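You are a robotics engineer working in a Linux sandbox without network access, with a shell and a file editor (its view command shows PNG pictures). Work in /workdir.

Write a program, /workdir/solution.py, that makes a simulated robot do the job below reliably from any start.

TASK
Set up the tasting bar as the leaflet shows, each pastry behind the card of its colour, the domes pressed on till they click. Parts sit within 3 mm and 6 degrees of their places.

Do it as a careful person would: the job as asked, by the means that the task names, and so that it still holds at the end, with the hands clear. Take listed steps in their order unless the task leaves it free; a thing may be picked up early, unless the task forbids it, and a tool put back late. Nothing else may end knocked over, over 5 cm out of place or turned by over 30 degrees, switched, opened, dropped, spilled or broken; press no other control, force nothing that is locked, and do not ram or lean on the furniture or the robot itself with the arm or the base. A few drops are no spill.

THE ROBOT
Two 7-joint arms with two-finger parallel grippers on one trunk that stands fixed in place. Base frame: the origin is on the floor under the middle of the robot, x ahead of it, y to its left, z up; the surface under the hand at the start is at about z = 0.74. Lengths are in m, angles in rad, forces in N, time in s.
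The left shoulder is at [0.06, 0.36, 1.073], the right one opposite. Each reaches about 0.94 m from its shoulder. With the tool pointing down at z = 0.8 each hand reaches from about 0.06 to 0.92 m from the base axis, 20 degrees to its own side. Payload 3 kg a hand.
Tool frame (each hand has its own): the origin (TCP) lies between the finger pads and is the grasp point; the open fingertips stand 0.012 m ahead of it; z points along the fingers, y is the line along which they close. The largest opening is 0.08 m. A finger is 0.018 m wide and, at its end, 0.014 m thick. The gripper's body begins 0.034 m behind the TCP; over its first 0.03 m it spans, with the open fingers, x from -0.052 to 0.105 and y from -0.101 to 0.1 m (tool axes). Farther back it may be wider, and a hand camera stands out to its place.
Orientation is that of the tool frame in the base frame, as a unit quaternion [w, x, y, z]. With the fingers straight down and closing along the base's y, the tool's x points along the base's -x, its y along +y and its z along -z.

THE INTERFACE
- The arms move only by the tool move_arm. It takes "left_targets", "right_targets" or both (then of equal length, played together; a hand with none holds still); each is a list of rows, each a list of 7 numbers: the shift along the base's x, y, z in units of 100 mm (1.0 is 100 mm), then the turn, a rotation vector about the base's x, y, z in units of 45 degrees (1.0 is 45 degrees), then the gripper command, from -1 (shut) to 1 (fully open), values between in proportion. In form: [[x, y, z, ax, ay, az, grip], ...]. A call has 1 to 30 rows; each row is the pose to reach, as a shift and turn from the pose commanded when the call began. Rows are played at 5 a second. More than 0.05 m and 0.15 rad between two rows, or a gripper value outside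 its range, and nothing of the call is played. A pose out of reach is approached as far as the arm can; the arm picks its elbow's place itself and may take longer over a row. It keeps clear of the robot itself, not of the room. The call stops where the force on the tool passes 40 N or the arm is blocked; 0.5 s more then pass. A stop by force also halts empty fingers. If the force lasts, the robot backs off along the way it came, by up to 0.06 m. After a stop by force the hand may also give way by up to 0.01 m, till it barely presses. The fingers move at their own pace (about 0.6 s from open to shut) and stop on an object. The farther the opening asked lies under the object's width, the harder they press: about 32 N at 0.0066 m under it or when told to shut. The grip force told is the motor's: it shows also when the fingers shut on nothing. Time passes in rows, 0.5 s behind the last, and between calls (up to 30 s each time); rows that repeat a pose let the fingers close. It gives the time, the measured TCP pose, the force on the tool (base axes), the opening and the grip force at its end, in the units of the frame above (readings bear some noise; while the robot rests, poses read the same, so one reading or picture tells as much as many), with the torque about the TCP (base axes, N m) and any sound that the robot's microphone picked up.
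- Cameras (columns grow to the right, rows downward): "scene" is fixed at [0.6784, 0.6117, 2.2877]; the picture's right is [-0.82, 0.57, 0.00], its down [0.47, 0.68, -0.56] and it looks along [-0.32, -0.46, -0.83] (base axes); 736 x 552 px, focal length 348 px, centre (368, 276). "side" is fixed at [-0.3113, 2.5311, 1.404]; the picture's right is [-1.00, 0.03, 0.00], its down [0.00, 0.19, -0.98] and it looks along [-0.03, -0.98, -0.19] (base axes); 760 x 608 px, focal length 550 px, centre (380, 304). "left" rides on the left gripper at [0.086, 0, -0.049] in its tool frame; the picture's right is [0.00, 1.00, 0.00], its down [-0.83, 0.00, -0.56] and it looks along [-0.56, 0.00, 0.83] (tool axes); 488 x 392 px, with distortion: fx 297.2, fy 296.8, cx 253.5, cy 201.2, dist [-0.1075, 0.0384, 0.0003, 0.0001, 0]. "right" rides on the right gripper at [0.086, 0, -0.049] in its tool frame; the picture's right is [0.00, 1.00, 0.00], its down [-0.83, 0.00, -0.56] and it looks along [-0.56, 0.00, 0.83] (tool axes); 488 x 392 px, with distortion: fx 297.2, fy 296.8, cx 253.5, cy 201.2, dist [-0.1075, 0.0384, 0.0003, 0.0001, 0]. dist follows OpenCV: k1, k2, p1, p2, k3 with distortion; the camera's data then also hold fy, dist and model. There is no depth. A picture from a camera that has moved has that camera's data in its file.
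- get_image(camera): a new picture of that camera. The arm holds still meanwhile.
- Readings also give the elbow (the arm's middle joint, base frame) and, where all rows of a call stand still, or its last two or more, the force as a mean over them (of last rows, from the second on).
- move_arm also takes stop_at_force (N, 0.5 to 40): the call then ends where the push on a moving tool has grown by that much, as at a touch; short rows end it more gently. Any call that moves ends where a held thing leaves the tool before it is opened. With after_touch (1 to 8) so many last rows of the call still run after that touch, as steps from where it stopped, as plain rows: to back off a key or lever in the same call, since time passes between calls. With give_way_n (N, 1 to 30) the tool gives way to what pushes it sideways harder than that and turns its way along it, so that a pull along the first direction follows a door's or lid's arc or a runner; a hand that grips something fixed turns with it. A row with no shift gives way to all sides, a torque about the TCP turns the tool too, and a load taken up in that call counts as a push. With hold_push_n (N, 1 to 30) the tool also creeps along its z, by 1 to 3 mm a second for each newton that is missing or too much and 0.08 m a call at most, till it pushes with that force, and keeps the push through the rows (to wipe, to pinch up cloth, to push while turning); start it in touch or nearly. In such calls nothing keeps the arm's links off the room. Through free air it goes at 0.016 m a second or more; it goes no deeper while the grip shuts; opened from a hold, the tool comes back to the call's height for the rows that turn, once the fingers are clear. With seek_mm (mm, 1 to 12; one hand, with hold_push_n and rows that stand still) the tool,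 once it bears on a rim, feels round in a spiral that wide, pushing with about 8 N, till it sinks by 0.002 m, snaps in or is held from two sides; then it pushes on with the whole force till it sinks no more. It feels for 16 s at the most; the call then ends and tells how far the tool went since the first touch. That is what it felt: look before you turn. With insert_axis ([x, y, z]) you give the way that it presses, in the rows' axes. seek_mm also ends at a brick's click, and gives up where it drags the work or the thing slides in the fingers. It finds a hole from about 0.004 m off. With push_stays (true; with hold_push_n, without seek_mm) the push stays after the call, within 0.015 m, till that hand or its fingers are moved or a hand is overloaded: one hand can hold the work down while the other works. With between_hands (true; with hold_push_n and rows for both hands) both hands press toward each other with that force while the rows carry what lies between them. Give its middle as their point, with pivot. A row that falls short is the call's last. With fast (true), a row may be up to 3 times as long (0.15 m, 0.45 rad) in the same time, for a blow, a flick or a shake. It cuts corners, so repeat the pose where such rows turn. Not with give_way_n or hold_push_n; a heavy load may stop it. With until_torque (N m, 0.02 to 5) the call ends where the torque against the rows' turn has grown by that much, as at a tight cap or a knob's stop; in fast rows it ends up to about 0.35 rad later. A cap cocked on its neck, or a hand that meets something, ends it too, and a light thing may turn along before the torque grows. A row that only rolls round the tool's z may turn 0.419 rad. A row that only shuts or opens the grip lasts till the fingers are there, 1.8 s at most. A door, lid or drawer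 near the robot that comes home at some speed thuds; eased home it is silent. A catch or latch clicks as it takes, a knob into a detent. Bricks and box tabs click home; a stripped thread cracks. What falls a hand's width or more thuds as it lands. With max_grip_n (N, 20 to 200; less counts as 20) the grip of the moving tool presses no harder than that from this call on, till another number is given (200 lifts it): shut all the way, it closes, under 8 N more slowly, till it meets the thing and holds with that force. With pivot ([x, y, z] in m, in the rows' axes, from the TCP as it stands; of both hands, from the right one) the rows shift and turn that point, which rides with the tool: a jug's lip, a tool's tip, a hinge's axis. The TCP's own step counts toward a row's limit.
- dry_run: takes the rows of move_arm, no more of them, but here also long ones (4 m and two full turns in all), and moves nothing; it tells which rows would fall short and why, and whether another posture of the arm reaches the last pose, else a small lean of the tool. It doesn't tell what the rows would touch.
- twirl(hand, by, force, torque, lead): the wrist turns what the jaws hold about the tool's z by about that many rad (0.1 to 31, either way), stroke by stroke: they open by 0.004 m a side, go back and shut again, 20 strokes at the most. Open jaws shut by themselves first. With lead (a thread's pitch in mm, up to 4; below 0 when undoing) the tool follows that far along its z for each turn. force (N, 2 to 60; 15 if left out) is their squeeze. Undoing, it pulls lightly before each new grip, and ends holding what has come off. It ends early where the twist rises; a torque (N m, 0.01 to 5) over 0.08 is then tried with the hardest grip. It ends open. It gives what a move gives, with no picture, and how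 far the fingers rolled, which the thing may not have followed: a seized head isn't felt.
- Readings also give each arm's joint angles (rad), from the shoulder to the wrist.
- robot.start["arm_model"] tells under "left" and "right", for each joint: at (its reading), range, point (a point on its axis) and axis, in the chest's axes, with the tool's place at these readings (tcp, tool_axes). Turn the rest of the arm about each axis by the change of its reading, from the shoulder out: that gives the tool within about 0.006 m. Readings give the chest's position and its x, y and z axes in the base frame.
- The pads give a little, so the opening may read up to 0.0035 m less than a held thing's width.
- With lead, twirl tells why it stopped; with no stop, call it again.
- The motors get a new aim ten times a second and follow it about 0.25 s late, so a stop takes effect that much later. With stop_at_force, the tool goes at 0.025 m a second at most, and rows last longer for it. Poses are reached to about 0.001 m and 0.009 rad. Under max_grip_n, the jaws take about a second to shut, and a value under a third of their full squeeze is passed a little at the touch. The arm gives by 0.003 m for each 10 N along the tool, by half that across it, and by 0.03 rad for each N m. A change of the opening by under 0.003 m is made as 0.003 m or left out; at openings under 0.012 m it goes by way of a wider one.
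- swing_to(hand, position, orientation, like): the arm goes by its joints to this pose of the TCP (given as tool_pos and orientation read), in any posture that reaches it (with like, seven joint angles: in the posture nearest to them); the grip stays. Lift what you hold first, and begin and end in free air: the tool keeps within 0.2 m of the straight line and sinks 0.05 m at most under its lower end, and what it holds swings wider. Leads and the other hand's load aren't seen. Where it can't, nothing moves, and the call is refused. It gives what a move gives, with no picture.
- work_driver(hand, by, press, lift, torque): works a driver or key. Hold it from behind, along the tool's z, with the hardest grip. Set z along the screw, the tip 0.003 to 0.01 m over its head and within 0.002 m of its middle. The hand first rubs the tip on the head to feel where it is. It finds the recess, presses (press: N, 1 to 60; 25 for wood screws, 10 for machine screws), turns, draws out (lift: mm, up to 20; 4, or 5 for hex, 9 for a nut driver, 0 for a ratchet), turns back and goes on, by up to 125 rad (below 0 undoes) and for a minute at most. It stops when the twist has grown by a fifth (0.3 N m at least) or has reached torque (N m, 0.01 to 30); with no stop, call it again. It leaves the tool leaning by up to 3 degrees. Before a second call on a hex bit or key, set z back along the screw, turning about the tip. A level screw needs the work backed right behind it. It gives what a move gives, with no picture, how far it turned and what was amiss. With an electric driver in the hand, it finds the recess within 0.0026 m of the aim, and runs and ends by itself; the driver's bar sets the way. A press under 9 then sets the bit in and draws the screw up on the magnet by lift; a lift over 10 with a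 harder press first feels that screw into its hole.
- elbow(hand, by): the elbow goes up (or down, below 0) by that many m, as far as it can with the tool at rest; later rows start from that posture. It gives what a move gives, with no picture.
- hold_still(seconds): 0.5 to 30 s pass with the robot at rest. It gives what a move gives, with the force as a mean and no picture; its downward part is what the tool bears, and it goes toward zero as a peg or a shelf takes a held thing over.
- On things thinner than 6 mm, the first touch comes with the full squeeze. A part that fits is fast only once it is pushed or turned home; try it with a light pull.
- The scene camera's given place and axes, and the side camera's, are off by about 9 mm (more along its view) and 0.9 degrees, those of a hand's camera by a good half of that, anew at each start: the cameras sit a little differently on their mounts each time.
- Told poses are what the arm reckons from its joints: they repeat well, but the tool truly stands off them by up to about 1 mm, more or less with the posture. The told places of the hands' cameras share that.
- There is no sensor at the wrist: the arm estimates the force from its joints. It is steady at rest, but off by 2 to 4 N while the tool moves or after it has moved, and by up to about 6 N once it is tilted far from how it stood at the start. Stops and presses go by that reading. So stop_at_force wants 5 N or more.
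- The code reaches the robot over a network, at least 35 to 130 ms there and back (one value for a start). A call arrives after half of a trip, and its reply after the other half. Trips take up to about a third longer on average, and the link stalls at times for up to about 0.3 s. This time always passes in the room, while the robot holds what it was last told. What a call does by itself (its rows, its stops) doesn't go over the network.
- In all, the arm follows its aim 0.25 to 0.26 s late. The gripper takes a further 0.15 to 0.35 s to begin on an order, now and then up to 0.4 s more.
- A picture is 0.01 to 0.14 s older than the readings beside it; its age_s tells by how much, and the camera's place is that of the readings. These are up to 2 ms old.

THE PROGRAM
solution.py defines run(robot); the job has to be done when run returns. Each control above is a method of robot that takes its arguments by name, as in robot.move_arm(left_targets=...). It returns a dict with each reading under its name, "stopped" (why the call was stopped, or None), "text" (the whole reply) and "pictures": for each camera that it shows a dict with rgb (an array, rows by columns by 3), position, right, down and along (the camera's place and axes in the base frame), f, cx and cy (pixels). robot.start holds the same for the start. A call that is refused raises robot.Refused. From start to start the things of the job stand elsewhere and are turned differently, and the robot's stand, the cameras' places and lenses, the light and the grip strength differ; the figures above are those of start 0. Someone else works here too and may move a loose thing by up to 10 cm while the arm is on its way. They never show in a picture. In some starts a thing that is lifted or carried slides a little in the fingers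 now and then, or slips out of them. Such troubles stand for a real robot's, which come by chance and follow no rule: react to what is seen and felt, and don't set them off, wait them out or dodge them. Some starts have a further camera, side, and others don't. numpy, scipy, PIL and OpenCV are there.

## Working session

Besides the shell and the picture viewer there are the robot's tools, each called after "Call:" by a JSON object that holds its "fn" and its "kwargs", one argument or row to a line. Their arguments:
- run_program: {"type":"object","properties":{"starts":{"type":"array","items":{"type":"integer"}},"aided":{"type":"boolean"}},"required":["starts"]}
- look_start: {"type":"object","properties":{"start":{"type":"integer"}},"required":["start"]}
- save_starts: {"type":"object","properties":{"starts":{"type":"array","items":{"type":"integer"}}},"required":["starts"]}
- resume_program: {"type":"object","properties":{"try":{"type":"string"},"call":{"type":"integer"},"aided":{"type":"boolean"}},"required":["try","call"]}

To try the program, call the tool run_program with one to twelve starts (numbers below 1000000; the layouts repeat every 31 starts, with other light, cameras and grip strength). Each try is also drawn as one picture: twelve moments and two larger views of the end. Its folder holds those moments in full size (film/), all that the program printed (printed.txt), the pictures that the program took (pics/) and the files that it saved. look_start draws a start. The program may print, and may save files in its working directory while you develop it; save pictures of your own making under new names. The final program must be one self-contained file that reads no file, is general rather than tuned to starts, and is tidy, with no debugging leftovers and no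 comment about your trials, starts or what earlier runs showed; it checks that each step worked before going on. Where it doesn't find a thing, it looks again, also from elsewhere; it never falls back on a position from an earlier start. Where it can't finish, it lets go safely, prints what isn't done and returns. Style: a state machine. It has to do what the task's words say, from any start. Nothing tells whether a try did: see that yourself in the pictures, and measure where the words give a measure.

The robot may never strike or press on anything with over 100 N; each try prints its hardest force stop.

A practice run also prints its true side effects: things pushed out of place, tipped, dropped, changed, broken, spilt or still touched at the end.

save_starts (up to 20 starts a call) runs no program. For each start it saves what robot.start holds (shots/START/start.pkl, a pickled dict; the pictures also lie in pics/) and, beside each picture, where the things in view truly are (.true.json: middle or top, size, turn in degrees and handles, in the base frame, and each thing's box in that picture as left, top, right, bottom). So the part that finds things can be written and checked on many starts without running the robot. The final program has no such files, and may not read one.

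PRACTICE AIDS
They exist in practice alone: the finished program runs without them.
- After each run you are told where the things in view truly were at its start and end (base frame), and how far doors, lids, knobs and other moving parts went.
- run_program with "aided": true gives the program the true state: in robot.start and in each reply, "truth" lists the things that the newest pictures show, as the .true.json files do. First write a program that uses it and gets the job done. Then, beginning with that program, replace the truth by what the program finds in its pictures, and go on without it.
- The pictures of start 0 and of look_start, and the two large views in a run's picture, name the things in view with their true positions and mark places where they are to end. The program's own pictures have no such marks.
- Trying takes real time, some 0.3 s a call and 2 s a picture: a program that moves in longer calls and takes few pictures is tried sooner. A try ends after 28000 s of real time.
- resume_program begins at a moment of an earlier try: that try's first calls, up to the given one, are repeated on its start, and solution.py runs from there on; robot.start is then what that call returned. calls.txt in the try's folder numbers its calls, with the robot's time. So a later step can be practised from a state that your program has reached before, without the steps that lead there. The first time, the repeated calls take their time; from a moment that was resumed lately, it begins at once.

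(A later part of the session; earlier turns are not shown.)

```bash
cd /workdir; cat dev/src/40_plan.py dev/src/30_scene.py
```

```text
# ---------------------------------------------------------------- choosing a hand and a grip

EASY_PITCH, MOST_PITCH, MOST_ROLL = 48 * DEG, 74 * DEG, 25 * DEG
LOOK_HEIGHT = 0.06

Hold = namedtuple('Hold', 'cost grip frame')        # frame: the part in the tool's axes
Stance = namedtuple('Stance', 'cost pose flipped')
Plan = namedtuple('Plan', 'cost arm part seat hold pick place')


def holds(part, rests):
    """The ways to take the part from these rests: each grip with each pitch of the tool, the cheapest first."""
    found = []
    for rest, grip, pitch in ((rest, grip, pitch * DEG) for rest in rests for grip in rest.grips for pitch in grip.pitches):
        height = grip.tips + FINGERTIP * math.cos(pitch) + FINGER_HALF * abs(math.sin(pitch))
        tool = tool_frame(pose_at(turn(grip.yaw * UP) @ (-grip.shift, 0, height), grip.yaw, pitch))
        found.append(Hold(grip.cost + abs(pitch) / (10 * DEG), grip, tool.inverse() @ part.resting(rest)))
    return sorted(found, key=lambda hold: hold.cost)


def stances(arm, part, held, frame, opening, solids, leeway=0.0):
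    """The tool poses that have the held part at this frame, in any turn that looks alike, with a cost for tight ones.

    With some leeway the fingers may be tried where they might touch something.
    """
    spins = np.arange(0, 360, 180 if part.yaw_step else 10) * DEG
    axes = frame.axes @ Rotation.from_rotvec(np.outer(spins, UP)).as_matrix() @ held.axes.T
    points_down = (axes[:, 2, 2] < -math.cos(MOST_PITCH)) & (np.abs(axes[:, 2, 1]) < math.sin(MOST_ROLL))
    axes, spins = axes[points_down], spins[points_down]
    if not len(spins):
        return []
    poses = np.c_[frame.origin - axes @ held.origin, Rotation.from_matrix(axes @ TOOL_DOWN).as_euler('ZYX')]
    poses = np.vstack([poses + [0, 0, 0, turns * 2 * math.pi, 0, 0] for turns in (-1, 0, 1)])
    eases = np.minimum(ease(arm, poses), ease(arm, raised(poses, LOOK_HEIGHT)))
    poses, flipped, eases = poses[eases > 0], np.tile(spins > 0, 3)[eases > 0], eases[eases > 0]
    if not len(poses):
        return []
    hand_gap = np.min([clearance(raised(poses, z), HAND, solids, arm) for z in (0.0, LOOK_HEIGHT)], axis=0)
    hand_gap = np.minimum(hand_gap, clearance(poses, HAND, part.solids(frame)) + 0.006)
    finger_gap = np.min([clearance(raised(poses, z), fingers(opening), solids) for z in (0.0, 0.015, 0.03)], axis=0)
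    costs = (6 * np.clip(1 - hand_gap / 0.02, 0, 1) ** 2 + 6 * np.clip(1 - finger_gap / 0.008, 0, 2) ** 2
             + 3 * np.clip(1 - eases, 0, 1) ** 2 + (np.abs(poses[:, 5]) + np.maximum(np.abs(poses[:, 4]) - EASY_PITCH, 0)) / (5 * DEG))
    usable = (hand_gap > 0.001) & (finger_gap > 0.0008 - leeway)
    return [Stance(*entry) for entry in zip(costs[usable], poses[usable], flipped[usable])]


def release_opening(grip):
    return grip.width + 0.009


def travel_cost(a, b):
    return 2 * apart(a, b) + 0.5 * abs(a[3] - b[3])


def make_plans(scene, arms, jobs, failed):
    """Yields ways to do one of the jobs, each a part and its seat; the cheapest first. The parts are alike and rest alike.

    Ways that resemble one of the failed plans cost more.
    """
    def setback(arm, part, pose):
        return 3 * sum(old.arm is arm and old.part is part and np.linalg.norm(old.pick[3:] - pose[3:]) < 25 * DEG for old in failed)

    plans = []
    solids = {part: scene.solids(but=part) for part, _ in jobs}
    first = jobs[0][0]
    for hold in holds(first, first.rests_near(first.frame)):
        plans.sort(key=lambda plan: plan.cost)
        while plans and plans[0].cost < hold.cost + 1.5:
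            yield plans.pop(0)
        for arm in arms:
            now, picks, places = arm.pose, {}, {}
            for part, seat in jobs:
                if part not in picks:
                    picks[part] = [pick._replace(cost=pick.cost + setback(arm, part, pick.pose)) for pick in
                                   stances(arm, part, hold.frame, part.frame, hold.grip.opening, solids[part], 0.003 * part.is_askew)]
                if picks[part] and seat not in places:
                    places[seat] = stances(arm, part, hold.frame, seat.release_frame(scene.board),
                                           release_opening(hold.grip), solids[part])
                pairs = [Plan(hold.cost + seat.cost + pick.cost + place.cost + part.flip_cost * (pick.flipped != place.flipped)
                              + travel_cost(now, pick.pose) + travel_cost(pick.pose, place.pose),
                              arm, part, seat, hold, pick.pose, place.pose)
                         for pick in picks[part] for place in places[seat]]
                plans += sorted(pairs, key=lambda plan: plan.cost)[:3]
    yield from sorted(plans, key=lambda plan: plan.cost)


def hand_body(opening, part=None, held=None):
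    return np.vstack([HAND, fingers(opening)] + ([load_balls(part, held)] if held else []))


def has_routes(scene, plan):
    """Whether the hand finds a clear way to the part, and with it to its seat."""
    arm, part = plan.arm, plan.part
    return bool(find_route(arm, arm.pose, raised(plan.pick, LOOK_HEIGHT), scene.solids(), hand_body(plan.hold.grip.opening))
                and find_route(arm, raised(plan.pick, 0.03), raised(plan.place, LOOK_HEIGHT), scene.solids(but=part),
                               hand_body(plan.hold.grip.width, part, plan.hold.frame)))


def best_plan(scene, arms, jobs, failed):
    plans = itertools.islice(make_plans(scene, arms, jobs, failed), 40) if jobs else ()
    return next((plan for plan in plans if has_routes(scene, plan)), None)


def shifting_plan(scene, arms, parts, failed):
    """A plan that sets one of the parts down upright, or else so that a further move brings it nearer to that."""
    def jobs_for(scene, part, rest):
        if rest.turn == UPRIGHT and not part.stands_free:
            return [(part, seat) for seat in scene.open_seats() if seat.takes(part)]
        return [(part, spot) for spot in scene.free_spots(part, rest)]

    def leads_on(part, spot, rests):
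        moved = copy.copy(part)
        moved.frame = spot.frame
        after = scene.lacking([part])
        after.parts.append(moved)
        return any(best_plan(after, arms, jobs_for(after, moved, rest), []) for rest in rests)

    for part in parts:
        for step, rest in enumerate(part.rests[:max(map(part.rests.index, part.rests_near(part.frame))) + 1]):
            jobs = jobs_for(scene, part, rest)
            plan = best_plan(scene, arms, jobs, failed)
            if plan and step:
                plan = best_plan(scene, arms, [job for job in jobs if leads_on(*job, part.rests[:step])], failed)
            if plan:
                return plan
    return None


def next_plan(scene, arms, jobs, failed):
    """A plan that brings one of the jobs on; parts that have fallen come first."""
    fallen = list(dict.fromkeys(part for part, _ in jobs if part.is_askew))
    return shifting_plan(scene, arms, fallen, failed) or best_plan(scene, arms, [job for job in jobs if job[0] not in fallen], failed)


def clearing_plan(scene, arms, jobs, movable, failed):
    """A plan that sets aside a part which is in the way of the jobs, or else brings a job's own part nearer."""
    wanted = [part for part, _ in jobs]
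    near = sorted((part for part in movable if part not in wanted),
                  key=lambda part: min(apart(part.frame.origin, other.frame.origin) for other in wanted) - part.height)[:4]
    for size in (1, 2, 3):
        for group in itertools.combinations(near, size):
            plan = next_plan(scene.lacking(group), arms, jobs, failed) and shifting_plan(scene, arms, group, failed)
            if plan:
                return plan
    return shifting_plan(scene, arms, [part for part in movable if part in wanted], failed)


def centring_plan(scene, arms, part):
    """A plan to close the fingers on a pastry in its cup, along the way that it is off the middle."""
    plans = [Plan(hold.cost + stance.cost + travel_cost(arm.pose, stance.pose) + 30 * (tool_axes(stance.pose)[:, 0] @ unit(part.offset)) ** 2,
                  arm, part, part.seat, hold, stance.pose, stance.pose)
             for hold in holds(part, [part.CENTRING]) for arm in arms
             for stance in stances(arm, part, hold.frame, part.frame, hold.grip.opening, scene.solids(but=part))]
    return min(plans, key=lambda plan: plan.cost, default=None)


# ---------------------------------------------------------------- where everything is

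Holder = namedtuple('Holder', 'kind margin half_width height')
HOLDERS = (Holder(Pastry, 0.045, 0.036, 0.009), Holder(Card, 0.045, 0.016, 0.023), Holder(Rod, 0.022, 0.018, 0.025))
LEAST_MERIT, SURE_SHARE = 0.3, 0.7
SEAT_TOLERANCE = 0.004
LEDGES = corners((-0.186, 0.186), (-0.046, 0.046), [BOARD_TOP])
LEVEL = 5 * DEG         # a part that leans more than this is not standing


class Scene:
    """What is known about the things on the table."""

    def __init__(self):
        self.board = self.leaflet = None
        self.holders = {}
        self.seats = list_seats()
        self.parts = ([Sign(), Pot()] + [Cup() for _ in WELL_X] + [Pastry(flavour) for flavour in FLAVOURS]
                      + [Dome() for _ in WELL_X] + [Rod() for _ in HOLE_X] + [Card(flavour) for flavour in FLAVOURS])
        self.trodden = []       # places where things have stood, which are surely on the table
        self.mistaken = []      # (part, its middle) where the hand did not find it

    # ---- the board

    def move_board(self, frame):
        self.board = frame
        for part in self.parts:
            if part.seat:
                self.put(part, part.seat, part.offset)

    def put(self, part, seat, offset):
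        part.seat, part.frame, part.offset = seat, self.board @ seat.frame, offset

    def is_filled(self, seat):
        return any(part.seat is seat for part in self.parts)

    def is_covered(self, seat):
        return any(seat in part.seat.needs for part in self.parts if part.seat)

    def below(self, part):
        """The seats that such a part is put on top of."""
        return {seat for own in self.seats if own.takes(part) for need in own.needs for seat in (need, *need.needs)}

    def open_seats(self):
        return [seat for seat in self.seats if not self.is_filled(seat) and all(map(self.is_filled, seat.needs))]

    def on_board(self, place):
        return bool(np.all(np.abs(self.board.local(place)[:2]) < BOARD_HALF))

    def measure_board(self, view, board, seat, load):
        """Fits the board to one view, most exactly at this seat; the load's solids hide a part of it."""
        view = view.without([*load, *self.part_solids()])
        return fit_body([view], board_outline, board, (0.002, 0.002, 0, 0, 0, 0.004), about=board @ seat.frame)

    def centre_on_cup(self, view, board, seat):
        """The board shifted so that this seat lies in the middle of its cup, which has some play in its well."""
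        nominal = upright(board((*seat.frame.origin[:2], Cup.seated_at)))
        fit = fit_body([view], Cup.rim_outline, nominal, (0.001, 0.001, 0, 0, 0, 0), (6, 3, 2))
        shift = fit.frame.origin - nominal.origin
        return Frame(shift) @ board if fit.share > 0.45 and fit.count > 25 and np.linalg.norm(shift) < 0.0025 else board

    def find_in_seat(self, view, board, part, seat):
        """The fit of a part in its seat, and how far it is off the middle; for a pastry, off the middle of its cup."""
        fit = self.measure(part, [view], board @ seat.frame)
        if isinstance(part, Pastry):
            board = self.centre_on_cup(view.without(part.solids(fit.frame)), board, seat)
        return fit, fit.frame.origin - board(seat.frame.origin)

    def find_board_again(self, views):
        views = [view.without(self.part_solids()) for view in views]
        guesses = [self.board] + [like(found, self.board) for found in [spot_board(views)] if found]
        fits = [fit_body(views, board_outline, guess, (0.01, 0.01, 0, 0, 0, 0.05), (6, 3, 2)) for guess in guesses]
        self.move_board(max(fits, key=lambda fit: fit.count).frame)

    # ---- what is in the way

    def furniture(self):
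        """The board, the leaflet with its stand, and the tray, rack and stand that the parts are laid out in."""
        solids = [Solid(self.board, BOARD_HALF, 0.0, 0.0, BOARD_TOP), *self.holders.values()] if self.board else []
        if self.leaflet:
            sheet = self.leaflet.moved((0, 0, 0.004, -LEAFLET_LEAN, 0, 0)).moved((0, 0.05, 0, 0, 0, 0))
            solids.append(Solid(sheet, (LEAFLET_HALF, 0.05), 0.002, 0.0, LEAFLET_LENGTH))
        return solids

    def part_solids(self, but=None):
        return [solid for part in self.parts if part.frame and part is not but for solid in part.solids(part.frame)]

    def solids(self, but=None):
        return self.furniture() + self.part_solids(but)

    def lacking(self, parts):
        """The scene as it would be without these parts."""
        scene = copy.copy(self)
        scene.parts = [part for part in self.parts if part not in parts]
        return scene

    def note_holders(self):
        """Infers each holder from the parts that stand in it."""
        for holder in HOLDERS:
            places = [part.frame.origin for part in self.parts if isinstance(part, holder.kind) and part.frame
                      and abs(part.frame.origin[2] - TABLE_Z - part.stands_at) < 0.001]
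            old = self.holders.get(holder)
            if len(places) > 1 and (old is None or old.distance(np.array(places)).max() > 0):
                a, b = max(itertools.combinations(places, 2), key=lambda pair: apart(*pair))
                frame = upright((*(a + b)[:2] / 2, TABLE_Z), math.atan2(b[1] - a[1], b[0] - a[0]))
                self.holders[holder] = Solid(frame, (apart(a, b) / 2 + holder.margin, holder.half_width), 0.0, 0.0, holder.height)

    def fallback_spots(self, part):
        """Where the part can be put back: where it is now, or elsewhere on the table."""
        home = [Spot(part.frame, part.sunk * is_sunk(part.frame))]
        others = self.free_spots(part, part.rests_near(part.frame)[0], 3)[:6]
        return others + home if part.is_askew or self.on_board(part.frame.origin) else home + others

    def free_spots(self, part, rest, count=8):
        """Spots for this rest on the table, among the places where things have stood, as far from all else as can be.

        A small part may also go on a corner of the board, where a leaning hand has room below it.
        """
        hull = cv2.convexHull(np.array(self.trodden, np.float32)[:, :2].copy())
        grid = np.array([p for p in corners(np.arange(*WORK_X, 0.02), np.arange(*WORK_Y, 0.02), [TABLE_Z])
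                         if cv2.pointPolygonTest(hull, (p[0], p[1]), False) > 0 and apart(p, (0, 0)) < 0.75])
        size, others = max(part.extent(rest)[:2]), self.part_solids(but=part)
        room = np.min([solid.distance(grid + 0.008 * UP) for solid in self.furniture() + others], axis=0) - size
        places = []
        while len(places) < count and room.max() > 0.035:
            best = grid[np.argmax(room)]
            places.append((Frame(best), 100 * max(0.0, 0.13 - room.max())))
            room[np.linalg.norm(grid - best, axis=1) < 0.07] = 0.0
        places += [(self.board @ Frame(ledge), 8.0) for ledge in LEDGES
                   if size < 0.026 and all(solid.distance(self.board(ledge + 0.01 * UP)) > size for solid in others)]
        yaws = np.arange(4) * 90 * DEG if rest.turn in (TOP_AHEAD, FACE_UP) else np.arange(4 if part.yaw_step else 1) * 45 * DEG
        return [Spot(place @ upright((0, 0, 0), yaw) @ part.resting(rest), cost=cost) for place, cost in places for yaw in yaws]

    # ---- finding parts

    def clear_of(self, view, part, frame):
        """The view without the other things that stand between the camera and a part at this frame."""
        points = np.unique(np.vstack([solid.hull for solid in part.solids(frame)]), axis=0)
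        rays = points[:, None] + unit(view.place - points)[:, None] * np.arange(0, 0.12, 0.006)[:, None]
        low, high = rays.min(axis=(0, 1)), rays.max(axis=(0, 1))
        others = self.lacking([other for other in self.parts if isinstance(other, Dome) or other.seat in self.below(part)])
        gaps = {solid: solid.distance(rays) for solid in others.solids(but=part)
                if np.all(solid.bounds[0] < high) and np.all(solid.bounds[1] > low)}
        return view.without([solid for solid, gap in gaps.items() if np.any(gap[gap[:, 0] > 0.002] < 0)])

    def measure(self, part, views, frame, reaches=(8, 4, 2), may_turn=True, rise=0.0, lean=0.0):
        """Fits a part near this frame to the nearest views that show it, with this slack in height and lean."""
        line = frame(corners(np.array([0, -0.7, 0.7]) * part.half[0], [0], [0.6 * part.height]))
        near = sorted((view for view in views if view.inside(view.project(line)).any()),
                      key=lambda view: np.linalg.norm(view.place - line[0]))
        near = [self.clear_of(view, part, frame) for view in near[:4]]
        if not near:
            return Fit(frame, 0.0, 0, 0)
        slack = (0.01, 0.01, rise, lean, lean, may_turn * (10 * DEG if frame.tilt > 45 * DEG else part.yaw_step))
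        shape = part.sunk_outline if is_sunk(frame) else part.lying_outline if frame.tilt > 45 * DEG else part.outline
        fit = fit_body(near, shape, frame, slack, reaches, Frame(part.middle(frame)))
        starts = [fit.frame @ Frame((shift, 0, 0)) for shift in part.probes if fit.share > LEAST_MERIT]
        return max([fit] + [fit_body(near, shape, start, slack, (3, 2), Frame(part.middle(start))) for start in starts],
                   key=lambda fit: fit.count)

    def could_stand(self, part, frame):
        """Whether the part could be at this frame: not inside the board, and clear of the other known things."""
        if self.on_board(part.middle(frame)) and part.middle(frame)[2] < TABLE_Z + BOARD_TOP:
            return False
        if is_sunk(frame) and self.furniture()[0].distance(frame.origin) < 0 and not any(
                apart(self.board(seat.frame.origin), frame.origin) < 0.012 for seat in self.seats):
            return False
        others = self.lacking([other for other in self.parts if other.seat in self.below(part)]).part_solids(but=part)
        if self.leaflet:
            others.append(Solid(self.leaflet.moved((0, 0.2, 0, 0, 0, 0)), (LEAFLET_HALF, 0.2), 0.0, 0.0, 1.0))
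        return all(solid.distance(part.middle(frame)) > min(0.6 * part.radius + 0.002, 0.4 * part.height) for solid in others)

    def touches_others(self, part, frame):
        shell = load_balls(part, frame)
        return any(np.min(solid.distance(shell[:, :3]) - shell[:, 3]) < 0.002 for solid in self.solids(but=part))

    def is_borne(self, part, frame):
        """Whether a part at this frame reaches down to the table or touches something else."""
        height = part.lowest(frame) - TABLE_Z
        return -0.006 < height and (height < 0.005 or self.touches_others(part, frame))

    def candidates(self, part, views, level, window=None):
        """Where such parts may stand on this level: (merit, frame), best first."""
        found = []
        for score, frame in spot(views, part.patches(), level, window, 0.002, part.yaw_step, 0.15, 8):
            if self.could_stand(part, frame) and (window or self.on_board(frame.origin) == (level > TABLE_Z + 0.012)):
                fit = self.measure(part, views, frame)
                if fit.count > 12:
                    trust = 1.0 if window else self.trust(part, views, frame)
                    found.append((fit.share * math.sqrt(score) * trust, like(fit.frame, FACING_ROBOT)))
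        return sorted(found, key=lambda entry: -entry[0])

    def measure_fallen(self, part, views, frame):
        """Fits a part that rests about at this frame, either way up; flat, unless it fits clearly better leaning on something."""
        def doubt(found):
            is_flat, depth = abs(part.lowest(found) - part.lowest(frame)) < 1e-5, TABLE_Z - 0.001 - part.lowest(found)
            return 0.0 if is_flat else (0.08 if self.touches_others(part, found) else 0.2) + 40 * max(0.0, depth)

        def best_fit(start):
            middle = Frame(part.height / 2 * UP)
            props = [Frame(0.01 * UP) @ start @ middle.moved((0, 0, 0, lean, 0, 0)) @ middle.inverse() for lean in part.leans]
            hub = Frame(start(part.hub * part.height * UP))
            spun = [upright(hub.origin, spin) @ hub.inverse() @ start for spin in part.spins if start.tilt > 90 * DEG]
            fits = [self.measure(part, views, guess, (12, 6, 3, 2)) for guess in [start] + spun]
            fits += [self.measure(part, views, guess, (16, 12, 8, 4, 2), True, 0.01, 15 * DEG) for guess in [start] + props]
            return max((fit._replace(share=fit.share - doubt(fit.frame)) for fit in fits), key=lambda fit: fit.share)

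        ways_up = [best_fit(frame)]
        if len(part.rests) > 1 and ways_up[0].share > LEAST_MERIT:
            ways_up.append(best_fit(part.turned_over(ways_up[0].frame)))
        return max(ways_up, key=lambda fit: fit.share + mark_evidence(views, part.mark, fit.frame))

    def fallen_candidates(self, part, views):
        """Where such parts may lie or lean: (merit, frame)."""
        def bare(level):
            return [view.without(solid for solid in others if solid.bounds[1][2] > level + 0.013) for view in views]

        found, others = [], self.part_solids()
        for rest, level in itertools.product([rest for rest in part.rests if rest.grips], TABLE_Z + np.array([0, 0.02, BOARD_TOP, 0.052])):
            yaw_step = part.yaw_step or (rest.turn == TOP_AHEAD) * 6 * DEG
            for _, place in spot(bare(level), part.resting_patches(rest), level, None, 0.003, yaw_step, 0.2, 5):
                frame, share, *_ = self.measure_fallen(part, views, place @ part.resting(rest))
                if share > 0.35 and self.is_borne(part, frame) and self.could_stand(part, frame):
                    fill = colour_fill(bare(part.lowest(frame) + 0.003), part, frame)
                    found.append((share * min(1.0, share / SURE_SHARE) * fill * self.trust(part, views, frame), frame))
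        return found

    def trust(self, part, views, frame):
        """From 0 to 1: how little speaks against a part at this frame, far from where it was known to be."""
        place = part.middle(frame)
        doubts = sum(math.exp(-np.sum((old - place) ** 2) / 0.012 ** 2) for other, old in self.mistaken if str(other) == str(part))
        return on_table(views, upright((*place[:2], TABLE_Z))) * min(1.0, 1 + mark_evidence(views, part.mark, frame)) * 0.75 ** doubts

    def is_hidden(self, part, view):
        """Whether too little of a fallen part shows in this view to tell anything."""
        return part.is_askew and self.measure(part, [view], part.frame, (2,)).seen < 40

    def find_near(self, part, views, frame, reach):
        """The frame of the part if it stands within reach of this frame and on its level, else None."""
        fit = self.measure(part, views, frame)
        if fit.share > SURE_SHARE and fit.count > 25 and apart(fit.frame.origin, frame.origin) < 0.005:
            return fit.frame
        if frame.tilt > LEVEL:
            fit = self.measure(part, views, frame, (20, 12, 6, 3, 2))
            return fit.frame if fit.share > 0.35 and fit.count > 20 and apart(fit.frame.origin, frame.origin) < reach else None
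        found = self.candidates(part, views, frame.origin[2], (frame.origin, reach + part.radius + max(part.half) + 0.02))
        found = [(merit / (1 + apart(at.origin, frame.origin) / 0.05), at) for merit, at in found
                 if merit > LEAST_MERIT and apart(at.origin, frame.origin) < reach]
        return like(max(found, key=lambda entry: entry[0])[1], frame) if found else None

    def review(self, views):
        """Measures the known parts again and forgets those that are not there any more."""
        for part in self.parts:
            if part.seat and not self.is_covered(part.seat):
                fit = self.measure(part, views, part.frame, (4, 2))
                if fit.share < 0.25 or apart(fit.frame.origin, part.frame.origin) > 2 * SEAT_TOLERANCE:
                    part.seat = part.frame = None
            elif part.frame and not part.seat:
                part.frame = self.find_near(part, views, part.frame, 0.015)

    def find_missing(self, views, everywhere, least_merit=LEAST_MERIT):
        """Looks for every part whose place isn't known: where such parts are laid out, or on every level."""
        for _, group in itertools.groupby([part for part in self.parts if not part.frame], key=str):
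            group = list(group)
            first = group[0]
            heights = {first.stands_at: 1.0}
            if everywhere:
                heights = dict.fromkeys([0.0, BOARD_TOP, first.seated_at + first.sunk] + [first.seated_at] * (first.name != 'dome'), 0.9) | heights
            found = [(merit * weight, frame) for height, weight in heights.items()
                     for merit, frame in self.candidates(first, views, TABLE_Z + height)]
            if everywhere:
                found += [(0.8 * merit, frame) for merit, frame in self.fallen_candidates(first, views)]
            for merit, frame in sorted(found, key=lambda entry: -entry[0]):
                if group and merit > least_merit and self.could_stand(group[0], frame):
                    self.note_found(group.pop(0), frame)
        self.note_holders()

    def note_found(self, part, frame):
        part.frame = frame = upright(frame.origin, frame.yaw) if frame.tilt < LEVEL else frame
        part.is_askew = frame.tilt > LEVEL or is_sunk(frame) and self.on_board(frame.origin)
        self.trodden.append(part.middle(frame))
        for seat in self.open_seats():
            offset = frame.origin - self.board(seat.frame.origin)
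            is_down = frame.tilt < LEVEL and abs(offset[2]) < 0.35 * part.sunk
            if seat.takes(part) and is_down and apart(offset, (0, 0)) < SEAT_TOLERANCE + part.play:
                self.put(part, seat, offset)


FACING_ROBOT = upright((0, 0, 0), -90 * DEG)


def is_sunk(frame):
    """Whether a part at this frame stands in a holder or in the board rather than on a level."""
    height = frame.origin[2] - TABLE_Z
    return frame.tilt < LEVEL and height > 0.006 and abs(height - BOARD_TOP) > 0.001


def colour_fill(views, part, frame):
    """From 0 to 1: how well the part's colour fills this frame in the nearest views; 0 if it is seen only once."""
    points = part.solids(frame)[-1].hull
    points = np.vstack([points.mean(axis=0) + scale * (points - points.mean(axis=0)) for scale in (0.3, 0.6, 0.8)])
    fills = []
    for view in sorted(views, key=lambda view: np.linalg.norm(view.place - frame.origin)):
        pixels = view.project(points)
        if len(fills) < 5 and view.sees(pixels).mean() > 0.4:
            fills.append(sample(part.has_colour(view).astype(np.float32), pixels[view.sees(pixels)]).mean())
    return float(np.clip(2 * np.mean(fills) - 0.8, 0, 1)) if len(fills) > 1 else 0.0


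def mark_evidence(views, mark, frame):
    """How clearly the views show the mark of a part at this frame; below zero if they show that it isn't there."""
    votes, weights = 0.0, 1e-9
    for view in views if mark else ():
        front = frame.moved((0, 0, 0, 0, 0, math.pi * (frame.local(view.place)[1] > 0)))
        eye, pixels = front.local(view.place), view.project(front(mark.points))
        if view.sees(pixels).all() and (not np.any(mark.normal) or unit(eye) @ mark.normal > 0.25):
            votes += (sample(mark.test(view).astype(np.float32), pixels).mean() - 0.35) / (eye @ eye)
            weights += 1 / (eye @ eye)
    return votes / weights


def on_table(views, frame):
    """From 0 to 1: how surely this place is seen from several sides with wood, not the floor, round it."""
    ring = frame(edge_ring((0, 0, 0), 0.06, 24, LIGHTER)[:, :3])
    votes = [sample(is_wood(view).astype(np.float32), pixels)[view.sees(pixels)]
             for view in views for pixels in [view.project(ring)]]
    sides = sum(len(vote) > 12 for vote in votes)
    return min(1.0, np.concatenate(votes).mean() / 0.65) * (1.0 if sides > 1 else 0.8) if sides else 0.0


def measure_held(view, part, held, least_share):
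    """Fits a part in the fingers; it may have slid up or down since it was last seen at `held`.

    A flat part may also lean or be turned a little; that is believed if more than the least share fits.
    """
    def fit(down):
        slack = (0.0003 if down else 0.0007, 0.0003, 0.0015 if down else 0.0, 0, DEG + 0.2 * part.yaw_step, 0.1 * part.yaw_step)
        return fit_body([view], part.held_outline, Frame(-down * UP) @ before, slack, (4, 2) if down else (7, 4, 2), about=level)

    before, level = view.tool @ held, upright(view.tool.origin, tool_pose(view.tool, 0.0)[3])
    stayed = fit(0.0)
    slid = max((fit(0.003 * steps) for steps in (-2, -1, 1, 2, 3, 4, 5, 6, 7, 8)), key=lambda fit: fit.share)
    if slid.share > max(0.6, stayed.share + 0.2) and slid.count > 20:
        return slid._replace(frame=Frame((slid.frame.origin - before.origin) * UP) @ before)
    return stayed if part.yaw_step and stayed.share > least_share else stayed._replace(frame=before)
```

```bash
cd /workdir; cat dev/src/25_looks.py
```

```text
# ---------------------------------------------------------------- the loose parts
# Tints are (log red/green, log green/blue, log lightness) against the table top.

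PASTRY_TINTS = {'green': (-0.35, 0.35, -0.29), 'yellow': (0.05, 0.51, 0.0),
                'purple': (0.18, -0.58, -0.24), 'brown': (0.18, 0.07, -0.68)}
GLAZE_TINT = (0.22, 0.34, -0.27)
OFF_TEAL, OFF_CLEAR = np.array([1.0, -0.6, -0.4]), np.array([2.4, 1.6, -4.0])
OFF_CARD = {'green': (1, -0.8, 0), 'yellow': (-0.3, -0.3, 1), 'purple': (0, 1, -0.8), 'brown': LIGHTER}
FLAVOUR_TESTS = {
    'green': lambda view: (view.red < -0.17) & (view.yellow > 0.15),
    'yellow': lambda view: (view.yellow > 0.42) & (np.abs(view.red - 0.04) < 0.12),
    'purple': lambda view: (view.yellow < -0.22) & (view.red > 0.0),
    'brown': lambda view: (view.red > 0.08) & (np.abs(view.yellow - 0.06) < 0.1) & (view.light < -0.45)}


def tint_colour(tint):
    log = np.array([tint[0], 0.0, -tint[1]])
    return np.exp(log - log.mean() + tint[2])


def is_white(view):
    return (view.red < -0.035) & (view.yellow < -0.03) & (view.red > -0.2) & (view.light > -0.6)


def is_teal(view):
    return (view.red < -0.25) & (view.yellow < 0.08)


def is_black(view):
    return (view.light < -0.68) & (view.red < 0.07) | (view.light < -0.95) & (view.red < 0.15)


def is_brass(view):
    return (view.yellow > 0.25) & (view.red > -0.08) & (view.red < 0.15) & (view.light < -0.15)


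def is_glaze(view):
    return (view.red > 0.13) & (view.yellow > 0.2) & (view.yellow < 0.5)


def is_dark_spot(view):
    return (view.light < cv2.blur(view.light, (31, 31)) - 0.15) & (view.red > 0.0) & (np.abs(view.yellow - 0.12) < 0.18)


def is_lying_brown(view):
    return (view.red - view.yellow > 0.07) & (view.red > 0.1) & (view.yellow > -0.08) & (view.light < -0.4)


def is_lying_black(view):
    return (view.light < -0.45) & (view.red < -0.07) & (view.yellow < -0.08)


def closed(mask, size=13):
    """The mask without specks, and with gaps like those of lettering filled."""
    mask = cv2.morphologyEx(mask.astype(np.uint8), cv2.MORPH_OPEN, np.ones((2, 2)))
    return cv2.morphologyEx(mask, cv2.MORPH_CLOSE, cv2.getStructuringElement(cv2.MORPH_ELLIPSE, (size, size))) > 0


def is_busy(view):
    return np.abs(view.light - cv2.blur(view.light, (13, 13))) > 0.1


def is_darker(view):
    return view.light < cv2.blur(view.light, (13, 13)) - 0.04


def is_wood(view):
    return (view.red > -0.05) & (view.yellow > -0.06) & (view.light > -1.0)


# A grip: the opening to come with, the width that is held, the height of the fingertips over the part's lowest
# point, the tool's yaw to the part, the grasp point's shift from the middle along the tool's x, a cost, and the
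# pitches of the tool that may be used, in degrees.
PITCHES = (0, 10, -10, 20, -20, 28, 35, 42, 48, -42, -48)
Grip = namedtuple('Grip', 'opening width tips yaw shift cost pitches', defaults=(0.0, 0.0, 0.0, PITCHES))

# A rest is a way to stand or lie on a level: the turn away from upright, and the grips that take the part from there.
Rest = namedtuple('Rest', 'turn grips')
UPRIGHT, TOP_AHEAD, FACE_UP, UPSIDE_DOWN = (0, 0, 0), (0, math.pi / 2, 0), (math.pi / 2, 0, 0), (0, math.pi, 0)
SKIM = 0.0012           # fingertips just over the level


def lying_grips(width, tips, places):
    """Grips across a round part that lies; the places are measured from its hub toward its top, the best first."""
    return [Grip(width + room, width, tips, yaw, -place * math.cos(yaw), 2.0 * rank + cost)
            for rank, place in enumerate(places) for yaw in (0.0, math.pi) for room, cost in ((0.02, 0.0), (0.01, 3.0))]


# A mark tells a part's top from its bottom: points that pass a colour test, and the way they face, if only one.
Mark = namedtuple('Mark', 'test points normal', defaults=[(0, 0, 0)])


class Part:
    """A loose part of the bar. Its frame stands in the middle of its underside."""
    name = ''
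    half, radius, height = (0.0, 0.0), 0.0, 0.0
    stands_at = 0.0         # its underside over the table where it is laid out
    seated_at = 0.0         # its underside over the table in its place on the board
    sunk = 0.0              # how deep it sits in that place
    drop = 0.0              # how far over that place it has to be let go
    yaw_step = 0.0          # of the search; 0 for round parts
    rests = ()              # upright first; each of the others is a step farther from it
    hub = 0.5               # the share of its height at which the middle of its colour lies
    spins = ()              # turns about the vertical that have to be tried, as its colour doesn't show them
    mark = None
    probes = ()             # shifts along its x at which other edges may be taken for its ends
    leans = ()              # turns about its x at which it may be propped up and look as if it lay flat
    play = 0.0              # how far off its place it may seem when it is in
    grip_force = 200.0
    is_soft = False         # a soft part is held between fingers that only just touch it
    stands_free = True      # it stays upright when it is set down on a level
    flip_cost = 0.0         # of setting it down with its back to the front

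    def __init__(self, flavour=None):
        self.flavour = flavour
        self.frame = None   # None while it isn't known where it is
        self.seat = None    # its place on the board, once it is there
        self.offset = None  # from the middle of that place, as last seen
        self.is_askew = False   # it has to be stood up on the table before it can be gripped well

    def __str__(self):
        return f'{self.flavour} {self.name}' if self.flavour else self.name

    def solids(self, frame):
        return [Solid(frame, self.half, self.radius, 0.0, self.height)]

    def middle(self, frame):
        return frame((0, 0, self.height / 2))

    def lowest(self, frame):
        return min(solid.bounds[0][2] for solid in self.solids(frame))

    def extent(self, rest):
        """Half its size along the level's axes when it rests like this."""
        return np.abs(turn(rest.turn)) @ (*np.add(self.half, self.radius), self.height / 2)

    def resting(self, rest):
        """Its frame when it rests like this with its hub over the origin."""
        frame = Frame((0, 0, 0), turn(rest.turn)) @ Frame(-self.hub * self.height * UP)
        return Frame(-self.lowest(frame) * UP) @ frame

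    def rests_near(self, frame):
        """The rest that is most like this frame, and those that are not much less so."""
        def upward(axes):
            x, y, z = axes[2]
            return np.array([abs(x), abs(y), z] if self.yaw_step else [math.hypot(x, y), z])

        likeness = np.array([upward(turn(rest.turn)) @ upward(frame.axes) for rest in self.rests])
        return [self.rests[i] for i in np.argsort(-likeness) if likeness[i] > likeness.max() - 0.6]

    def like(self, frame, other):
        """Of the frames in which the part looks the same as in this one, the one turned most like the other."""
        if self.yaw_step:
            return like(frame, other)
        x, y, _ = other.axes[:, 0] @ frame.axes
        return frame.moved((0, 0, 0, 0, 0, math.atan2(y, x)))

    def turned_over(self, frame):
        return frame.moved((0, 0, self.height, 0, math.pi, 0))

    def has_colour(self, view):
        return self.patches()[0].test(view)

    def resting_patches(self, rest):
        x, y, z = self.extent(rest)
        radius = self.radius * (rest.turn != TOP_AHEAD)
        return self.patches() if rest.turn == UPRIGHT else [Patch(self.has_colour, z, (x - radius, y - radius), radius, 0.01)]

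    def patches(self):
        """What shows of it from above when it stands upright."""
        raise NotImplementedError

    def outline(self, eye):
        raise NotImplementedError

    def held_outline(self, eye):
        return self.outline(eye)

    def lying_outline(self, eye):
        return self.outline(eye)

    def sunk_outline(self, eye):
        """What shows of the outline where the part sits in a well, a slot or a holder."""
        outline = self.outline(eye)
        return outline[outline[:, 2] > self.sunk]


class Cup(Part):
    name, radius, height, seated_at, sunk = 'cup', 0.026, 0.02, 0.022, 0.008
    rests, grip_force = [Rest(UPRIGHT, [Grip(0.068, 0.051, 0.011)])], 20.0
    BODY = revolved([(0.0238, 0), (0.0258, 0.003), (0.0258, 0.02)])

    def patches(self):
        return [Patch(is_white, 0.02, (0, 0), 0.026, 0.01)]

    def outline(self, eye):
        return self.rim_outline(eye) if unit(eye)[2] > 0.93 else silhouette(self.BODY, eye, 80, OFF_WHITE)

    @staticmethod
    def rim_outline(eye):
        return np.vstack([edge_ring((0, 0, 0.0197), 0.026, 48, OFF_WHITE), edge_ring((0, 0, 0.0197), 0.0233, 48, -OFF_WHITE)])


class Pastry(Part):
    name, radius, height, stands_at, seated_at, sunk = 'pastry', 0.0195, 0.0244, 0.004, 0.0275, 0.0145
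    drop, play, grip_force, is_soft = 0.0055, 0.003, 20.0, True
    rests = [Rest(UPRIGHT, [Grip(0.056, 0.0365, 0.011), Grip(0.046, 0.0365, 0.011, cost=1.0)]),
             Rest(TOP_AHEAD, lying_grips(0.0365, 0.004, (0.008, 0.0))
                  + [Grip(0.052, 0.0365, 0.011 + 0.0025 * k, yaw, 0.0, 4.0 * k, [0]) for k in range(3) for yaw in (0.0, math.pi)]),
             Rest(UPSIDE_DOWN, [Grip(0.054, 0.0365, 0.003)])]
    mark = Mark(is_glaze, revolved([(0.005, height)], 8), UP)
    CENTRING = Rest(UPRIGHT, [Grip(0.052, 0.0382, 0.0165)])     # over the rim of its cup
    BODY = revolved([(0.0165, 0), (0.0191, 0.0042), (0.0191, 0.0202), (0.0143, 0.0244)])

    def patches(self):
        dough = FLAVOUR_TESTS[self.flavour]
        return [Patch(is_glaze, 0.024, (0, 0), 0.008, 0.008),
                Patch(lambda view: dough(view) | is_glaze(view), 0.022, (0, 0), 0.019, 0.008),
                Patch(lambda view: ~dough(view), 0.024, (0, 0), 0.009, 0.008)]

    def has_colour(self, view):
        dough = FLAVOUR_TESTS[self.flavour](view)
        return dough | is_glaze(view) & (cv2.blur(1.0 * dough, (35, 35)) > 0.3)

    def outline(self, eye, stretch=(1.0, 1.0, 1.0)):
        dough = tint_colour(PASTRY_TINTS[self.flavour])
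        glaze = edge_ring((0, 0, self.height), 0.009, 50, unit(dough - tint_colour(GLAZE_TINT)))
        glaze[:, :3] *= stretch
        body = silhouette(self.BODY * stretch, eye, 50, unit(dough.mean() - dough))
        return np.vstack([glaze, body]) if unit(eye - self.height * UP)[2] > 0.2 else body

    def held_outline(self, eye):
        return self.outline(eye, (1.0, 0.94, 1.03))


class Dome(Part):
    name, radius, height, seated_at, sunk = 'dome', 0.0295, 0.04, 0.038, 0.005
    hub, spins = 0.85, np.arange(20, 360, 20) * DEG
    # Tipped over, it lies on its knob and shoulder. It is taken by its skirt and set on its rim, from where it drops upright.
    rests = [Rest(UPRIGHT, [Grip(0.04, 0.0145, 0.029)]), Rest((0, 42 * DEG, 0), []),
             Rest((0, 133 * DEG, 0), [Grip(0.076, 0.057, 0.021, math.pi, -0.0175, pitches=(-35, -38))] + lying_grips(0.057, 0.021, [-0.022]))]
    SHELL = revolved([(0.029, 0), (0.029, 0.005), (0.0255, 0.018), (0.019, 0.025)])
    KNOB = revolved([(0.0074, 0.03), (0.0074, 0.039), (0.0065, 0.04)])
    STEM = revolved([(0.005, 0.0254)])

    def solids(self, frame):
        return [Solid(frame, self.half, self.radius, 0.0, 0.025), Solid(frame, self.half, 0.0075, 0.025, self.height)]

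    @property
    def grip_force(self):
        return 20.0 if self.is_askew else Part.grip_force

    def lowest(self, frame):
        return frame(np.vstack([self.SHELL, self.KNOB]))[:, 2].min()

    def patches(self):
        return self.resting_patches(self.rests[0])

    def resting_patches(self, rest):
        return [Patch(is_teal, self.resting(rest)(0.035 * UP)[2], (0, 0), 0.008, 0.008)]

    def outline(self, eye):
        knob = silhouette(self.KNOB, eye, 60, OFF_TEAL)
        return knob[(knob[:, 2] > 0.0301) | (knob[:, 3:5] @ unit(eye[:2]) < 0.3 * np.linalg.norm(knob[:, 3:5], axis=1))]

    def held_outline(self, eye):
        outline = silhouette(np.vstack([self.KNOB, self.STEM]), eye, 200, OFF_TEAL)
        return outline[(outline[:, 2] > 0.039) | (outline[:, 2] < 0.0255)]

    def lying_outline(self, eye):
        shell = silhouette(self.SHELL, eye, 60, OFF_CLEAR)
        shell[:, 6:9] *= 3
        return np.vstack([silhouette(np.vstack([self.KNOB, self.STEM]), eye, 80, OFF_TEAL), shell])


class Card(Part):
    name, half, height, stands_at, seated_at, sunk = 'card', (0.025, 0.0015), 0.036, 0.0105, 0.018, 0.012
    yaw_step, play, grip_force, stands_free, flip_cost = 10 * DEG, 0.003, 20.0, False, 20.0
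    rests = [Rest(UPRIGHT, [Grip(0.064, 0.05, 0.0155, 90 * DEG)]),
             Rest(FACE_UP, [Grip(0.062, 0.05, SKIM, -90 * DEG, -0.014, pitches=(56, 63, 70))]
                  + [Grip(width + 0.01, width, SKIM, (yaw + flip) * DEG, side * reach, 1.0 + 4 * abs(side), PITCHES[:5 if side else None])
                     for width, reach, yaw in ((0.05, 0.019, 90), (0.036, 0.025, 0)) for flip in (0, 180) for side in (0, 0.6, -0.6, 1, -1)])]
    mark = Mark(is_busy, corners(np.linspace(-0.012, 0.012, 12), [0], (0.024, 0.026, 0.028)))
    leans = (-45 * DEG, 45 * DEG)
    SHEET = corners((-0.025, 0.025), (-0.0015, 0.0015), (0, 0.036))
    LETTERING = (0.0191, 0.0306)

    def patches(self):
        test = is_dark_spot if self.flavour == 'brown' else FLAVOUR_TESTS[self.flavour]
        return [Patch(test, 0.032, (0.023, 0), 0.003, 0.012)]

    def has_colour(self, view):
        return closed((is_lying_brown if self.flavour == 'brown' else FLAVOUR_TESTS[self.flavour])(view), 25)

    def outline(self, eye):
        """Its edges, but not beside the lettering, which would be taken for them; and the foot and top of the lettering."""
        edges = silhouette(self.SHEET, eye, 120, np.array(OFF_CARD[self.flavour]))
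        edges = edges[np.abs(edges[:, 2] - np.mean(self.LETTERING)) > 0.0075]
        x, off_letters = (0.01, LIGHTER) if self.flavour == 'yellow' else (0.017, -LIGHTER)
        y = math.copysign(self.half[1], eye[1])
        lines = [edge_line((-x, y, z), (x, y, z), side * UP, 25, off_letters, 3.0) for side, z in zip((-1, 1), self.LETTERING)]
        return np.vstack([edges] + lines * bool(abs(unit(eye - self.height * UP)[1]) > 0.25))


class Pot(Part):
    name, radius, height, seated_at, sunk = 'toothpick pot', 0.017, 0.066, 0.016, 0.014
    rests = [Rest(UPRIGHT, [Grip(0.056, 0.033, 0.031)]),
             Rest(TOP_AHEAD, lying_grips(0.033, SKIM, (0.005, -0.012))),
             Rest(UPSIDE_DOWN, [Grip(0.056, 0.033, 0.025)])]
    mark = Mark(lambda view: is_brass(view) & ~is_busy(view), revolved([(0.008, 0.006)], 8))
    BODY = revolved([(0.0153, 0), (0.0168, 0.002), (0.0168, 0.046)])

    def solids(self, frame):
        return [Solid(frame, self.half, self.radius, low, high) for low, high in ((0.046, self.height), (0.0, 0.046))]

    def patches(self):
        return [Patch(is_brass, z, (0, 0), 0.016, 0.01) for z in (0.018, 0.034)]

    def has_colour(self, view):
        return closed((view.yellow - view.red > 0.13) & (view.red > -0.1))

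    def outline(self, eye, redder=0.0):
        return silhouette(self.BODY, eye, 80, np.array([redder, -1.0 - redder, 1.0]))

    def held_outline(self, eye):
        outline = self.outline(eye, 0.6)
        return outline[outline[:, 2] < 0.0455]

    def sunk_outline(self, eye):
        outline = self.outline(eye, 1.2)
        return outline[outline[:, 2] > self.sunk]


class Rod(Part):
    name, radius, height, stands_at, seated_at, sunk = 'rod', 0.008, 0.131, 0.008, 0.014, 0.016
    rests = [Rest(UPRIGHT, [Grip(0.04, 0.015, 0.093)]), Rest(TOP_AHEAD, lying_grips(0.015, SKIM, (0.035, 0.046, 0.02, 0.0, -0.025)))]
    SHAFT = revolved([(0.0077, 0.017), (0.0077, 0.1185)])
    FOOT = revolved([(0.0037, 0), (0.0047, 0.001), (0.0047, 0.017)])

    def solids(self, frame):
        return [Solid(frame, self.half, 0.0047, 0.0, self.height), Solid(frame, self.half, self.radius, 0.017, 0.119)]

    def patches(self):
        return [Patch(is_black, z, (0, 0), 0.007, 0.008) for z in (0.03, 0.065, 0.1)]

    def has_colour(self, view):
        return is_lying_black(view)

    def outline(self, eye):
        return silhouette(self.SHAFT, eye, 120, LIGHTER)

    def lying_outline(self, eye):
        pin = silhouette(self.FOOT, eye, 40, LIGHTER)
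        return np.vstack([self.outline(eye), pin[pin[:, 2] < 0.012]])

    def held_outline(self, eye):
        shaft, pin = silhouette(self.SHAFT, eye, 240, LIGHTER), silhouette(self.FOOT, eye, 50, LIGHTER)
        return np.vstack([shaft[(shaft[:, 2] < 0.03) & (np.abs(shaft[:, 5]) < 0.4)], pin[pin[:, 2] < 0.01]])


class Sign(Part):
    name, half, height, seated_at, sunk, yaw_step = 'sign', (0.12, 0.009), 0.045, 0.13, 0.015, 4 * DEG
    play = 0.002
    rests = [Rest(UPRIGHT, [Grip(opening, 0.018, tips, shift=shift, cost=cost + 20 * shift)
                            for opening, tips, cost in ((0.04, 0.025, 0.0), (0.028, 0.029, 2.0), (0.026, 0.033, 9.0))
                            for shift in (0.046, 0.055, 0.064, 0.073)]),
             Rest(TOP_AHEAD, [Grip(0.04, 0.018, 0.208, math.pi, -0.006)]),
             Rest(FACE_UP, [Grip(0.064, 0.045, SKIM, yaw, shift, cost) for yaw in (0, math.pi)
                            for shift, cost in ((-0.095, 0.0), (0.0, 3.0))]),
             Rest(UPSIDE_DOWN, [Grip(0.04, 0.018, 0.018, yaw, -0.102) for yaw in (0, math.pi)])]
    mark = Mark(is_darker, corners((0.0115, 0.0125), [-0.009], np.linspace(0.016, 0.03, 8)), (0, -1, 0))    # between its two words
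    probes = (-0.006, -0.004, -0.002, 0.002, 0.004, 0.006)
    BLOCK = corners((-0.12, 0.12), (-0.009, 0.009), (0, 0.045))

    def patches(self):
        return [Patch(is_teal, 0.04, (0.12, 0.009), 0, 0.015)]

    def has_colour(self, view):
        return closed(is_teal(view), 25)

    def outline(self, eye):
        brinks = [edge_line((x, -0.007, self.height), (x, 0.007, self.height), unit((x, 0, 0)), 12, OFF_TEAL)
                  for x in (-0.12, 0.12) if eye[0] / x > 1 and eye[2] > 2 * self.height]
        return np.vstack([silhouette(self.BLOCK, eye, 240, OFF_TEAL), *brinks])

    def lying_outline(self, eye):
        face = self.BLOCK[self.BLOCK[:, 1] * eye[1] > 0]
        return silhouette(face, eye, 240, OFF_TEAL) if abs(unit(eye)[1]) > 0.5 else self.outline(eye)

    def sunk_outline(self, eye):
        return self.outline(eye)


class Seat:
    """A place on the board, and the places that have to be filled before it."""
    cost = 0.0

    def __init__(self, kind, x, y, flavour=None, needs=()):
        self.kind, self.flavour, self.needs = kind, flavour, needs
        self.frame = upright((x, y, kind.seated_at))
        self.depth = kind.sunk - kind.drop      # how far the part is brought in before it is let go

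    def __str__(self):
        return str(self.kind(self.flavour))

    def takes(self, part):
        return isinstance(part, self.kind) and part.flavour == self.flavour

    def release_frame(self, board):
        return board @ self.frame @ Frame(self.kind.drop * UP)


class Spot:
    """A place off the board where a part can be set down for a while."""

    def __init__(self, frame, depth=0.0, cost=0.0):
        self.frame, self.depth, self.cost = frame, depth, cost

    def release_frame(self, board):
        return self.frame


def list_seats():
    """The places in the order of the leaflet's steps."""
    cups = [Seat(Cup, x, WELL_Y) for x in WELL_X]
    pastries = [Seat(Pastry, x, WELL_Y, flavour, [cup]) for x, flavour, cup in zip(WELL_X, FLAVOURS, cups)]
    domes = [Seat(Dome, x, WELL_Y, needs=[pastry]) for x, pastry in zip(WELL_X, pastries)]
    cards = [Seat(Card, x, SLOT_Y, flavour) for x, flavour in zip(WELL_X, FLAVOURS)]
    rods = [Seat(Rod, x, HOLE_Y) for x in HOLE_X]
    return cups + pastries + domes + cards + [Seat(Pot, POT_WELL_X, WELL_Y)] + rods + [Seat(Sign, 0.0, HOLE_Y, needs=rods)]
```

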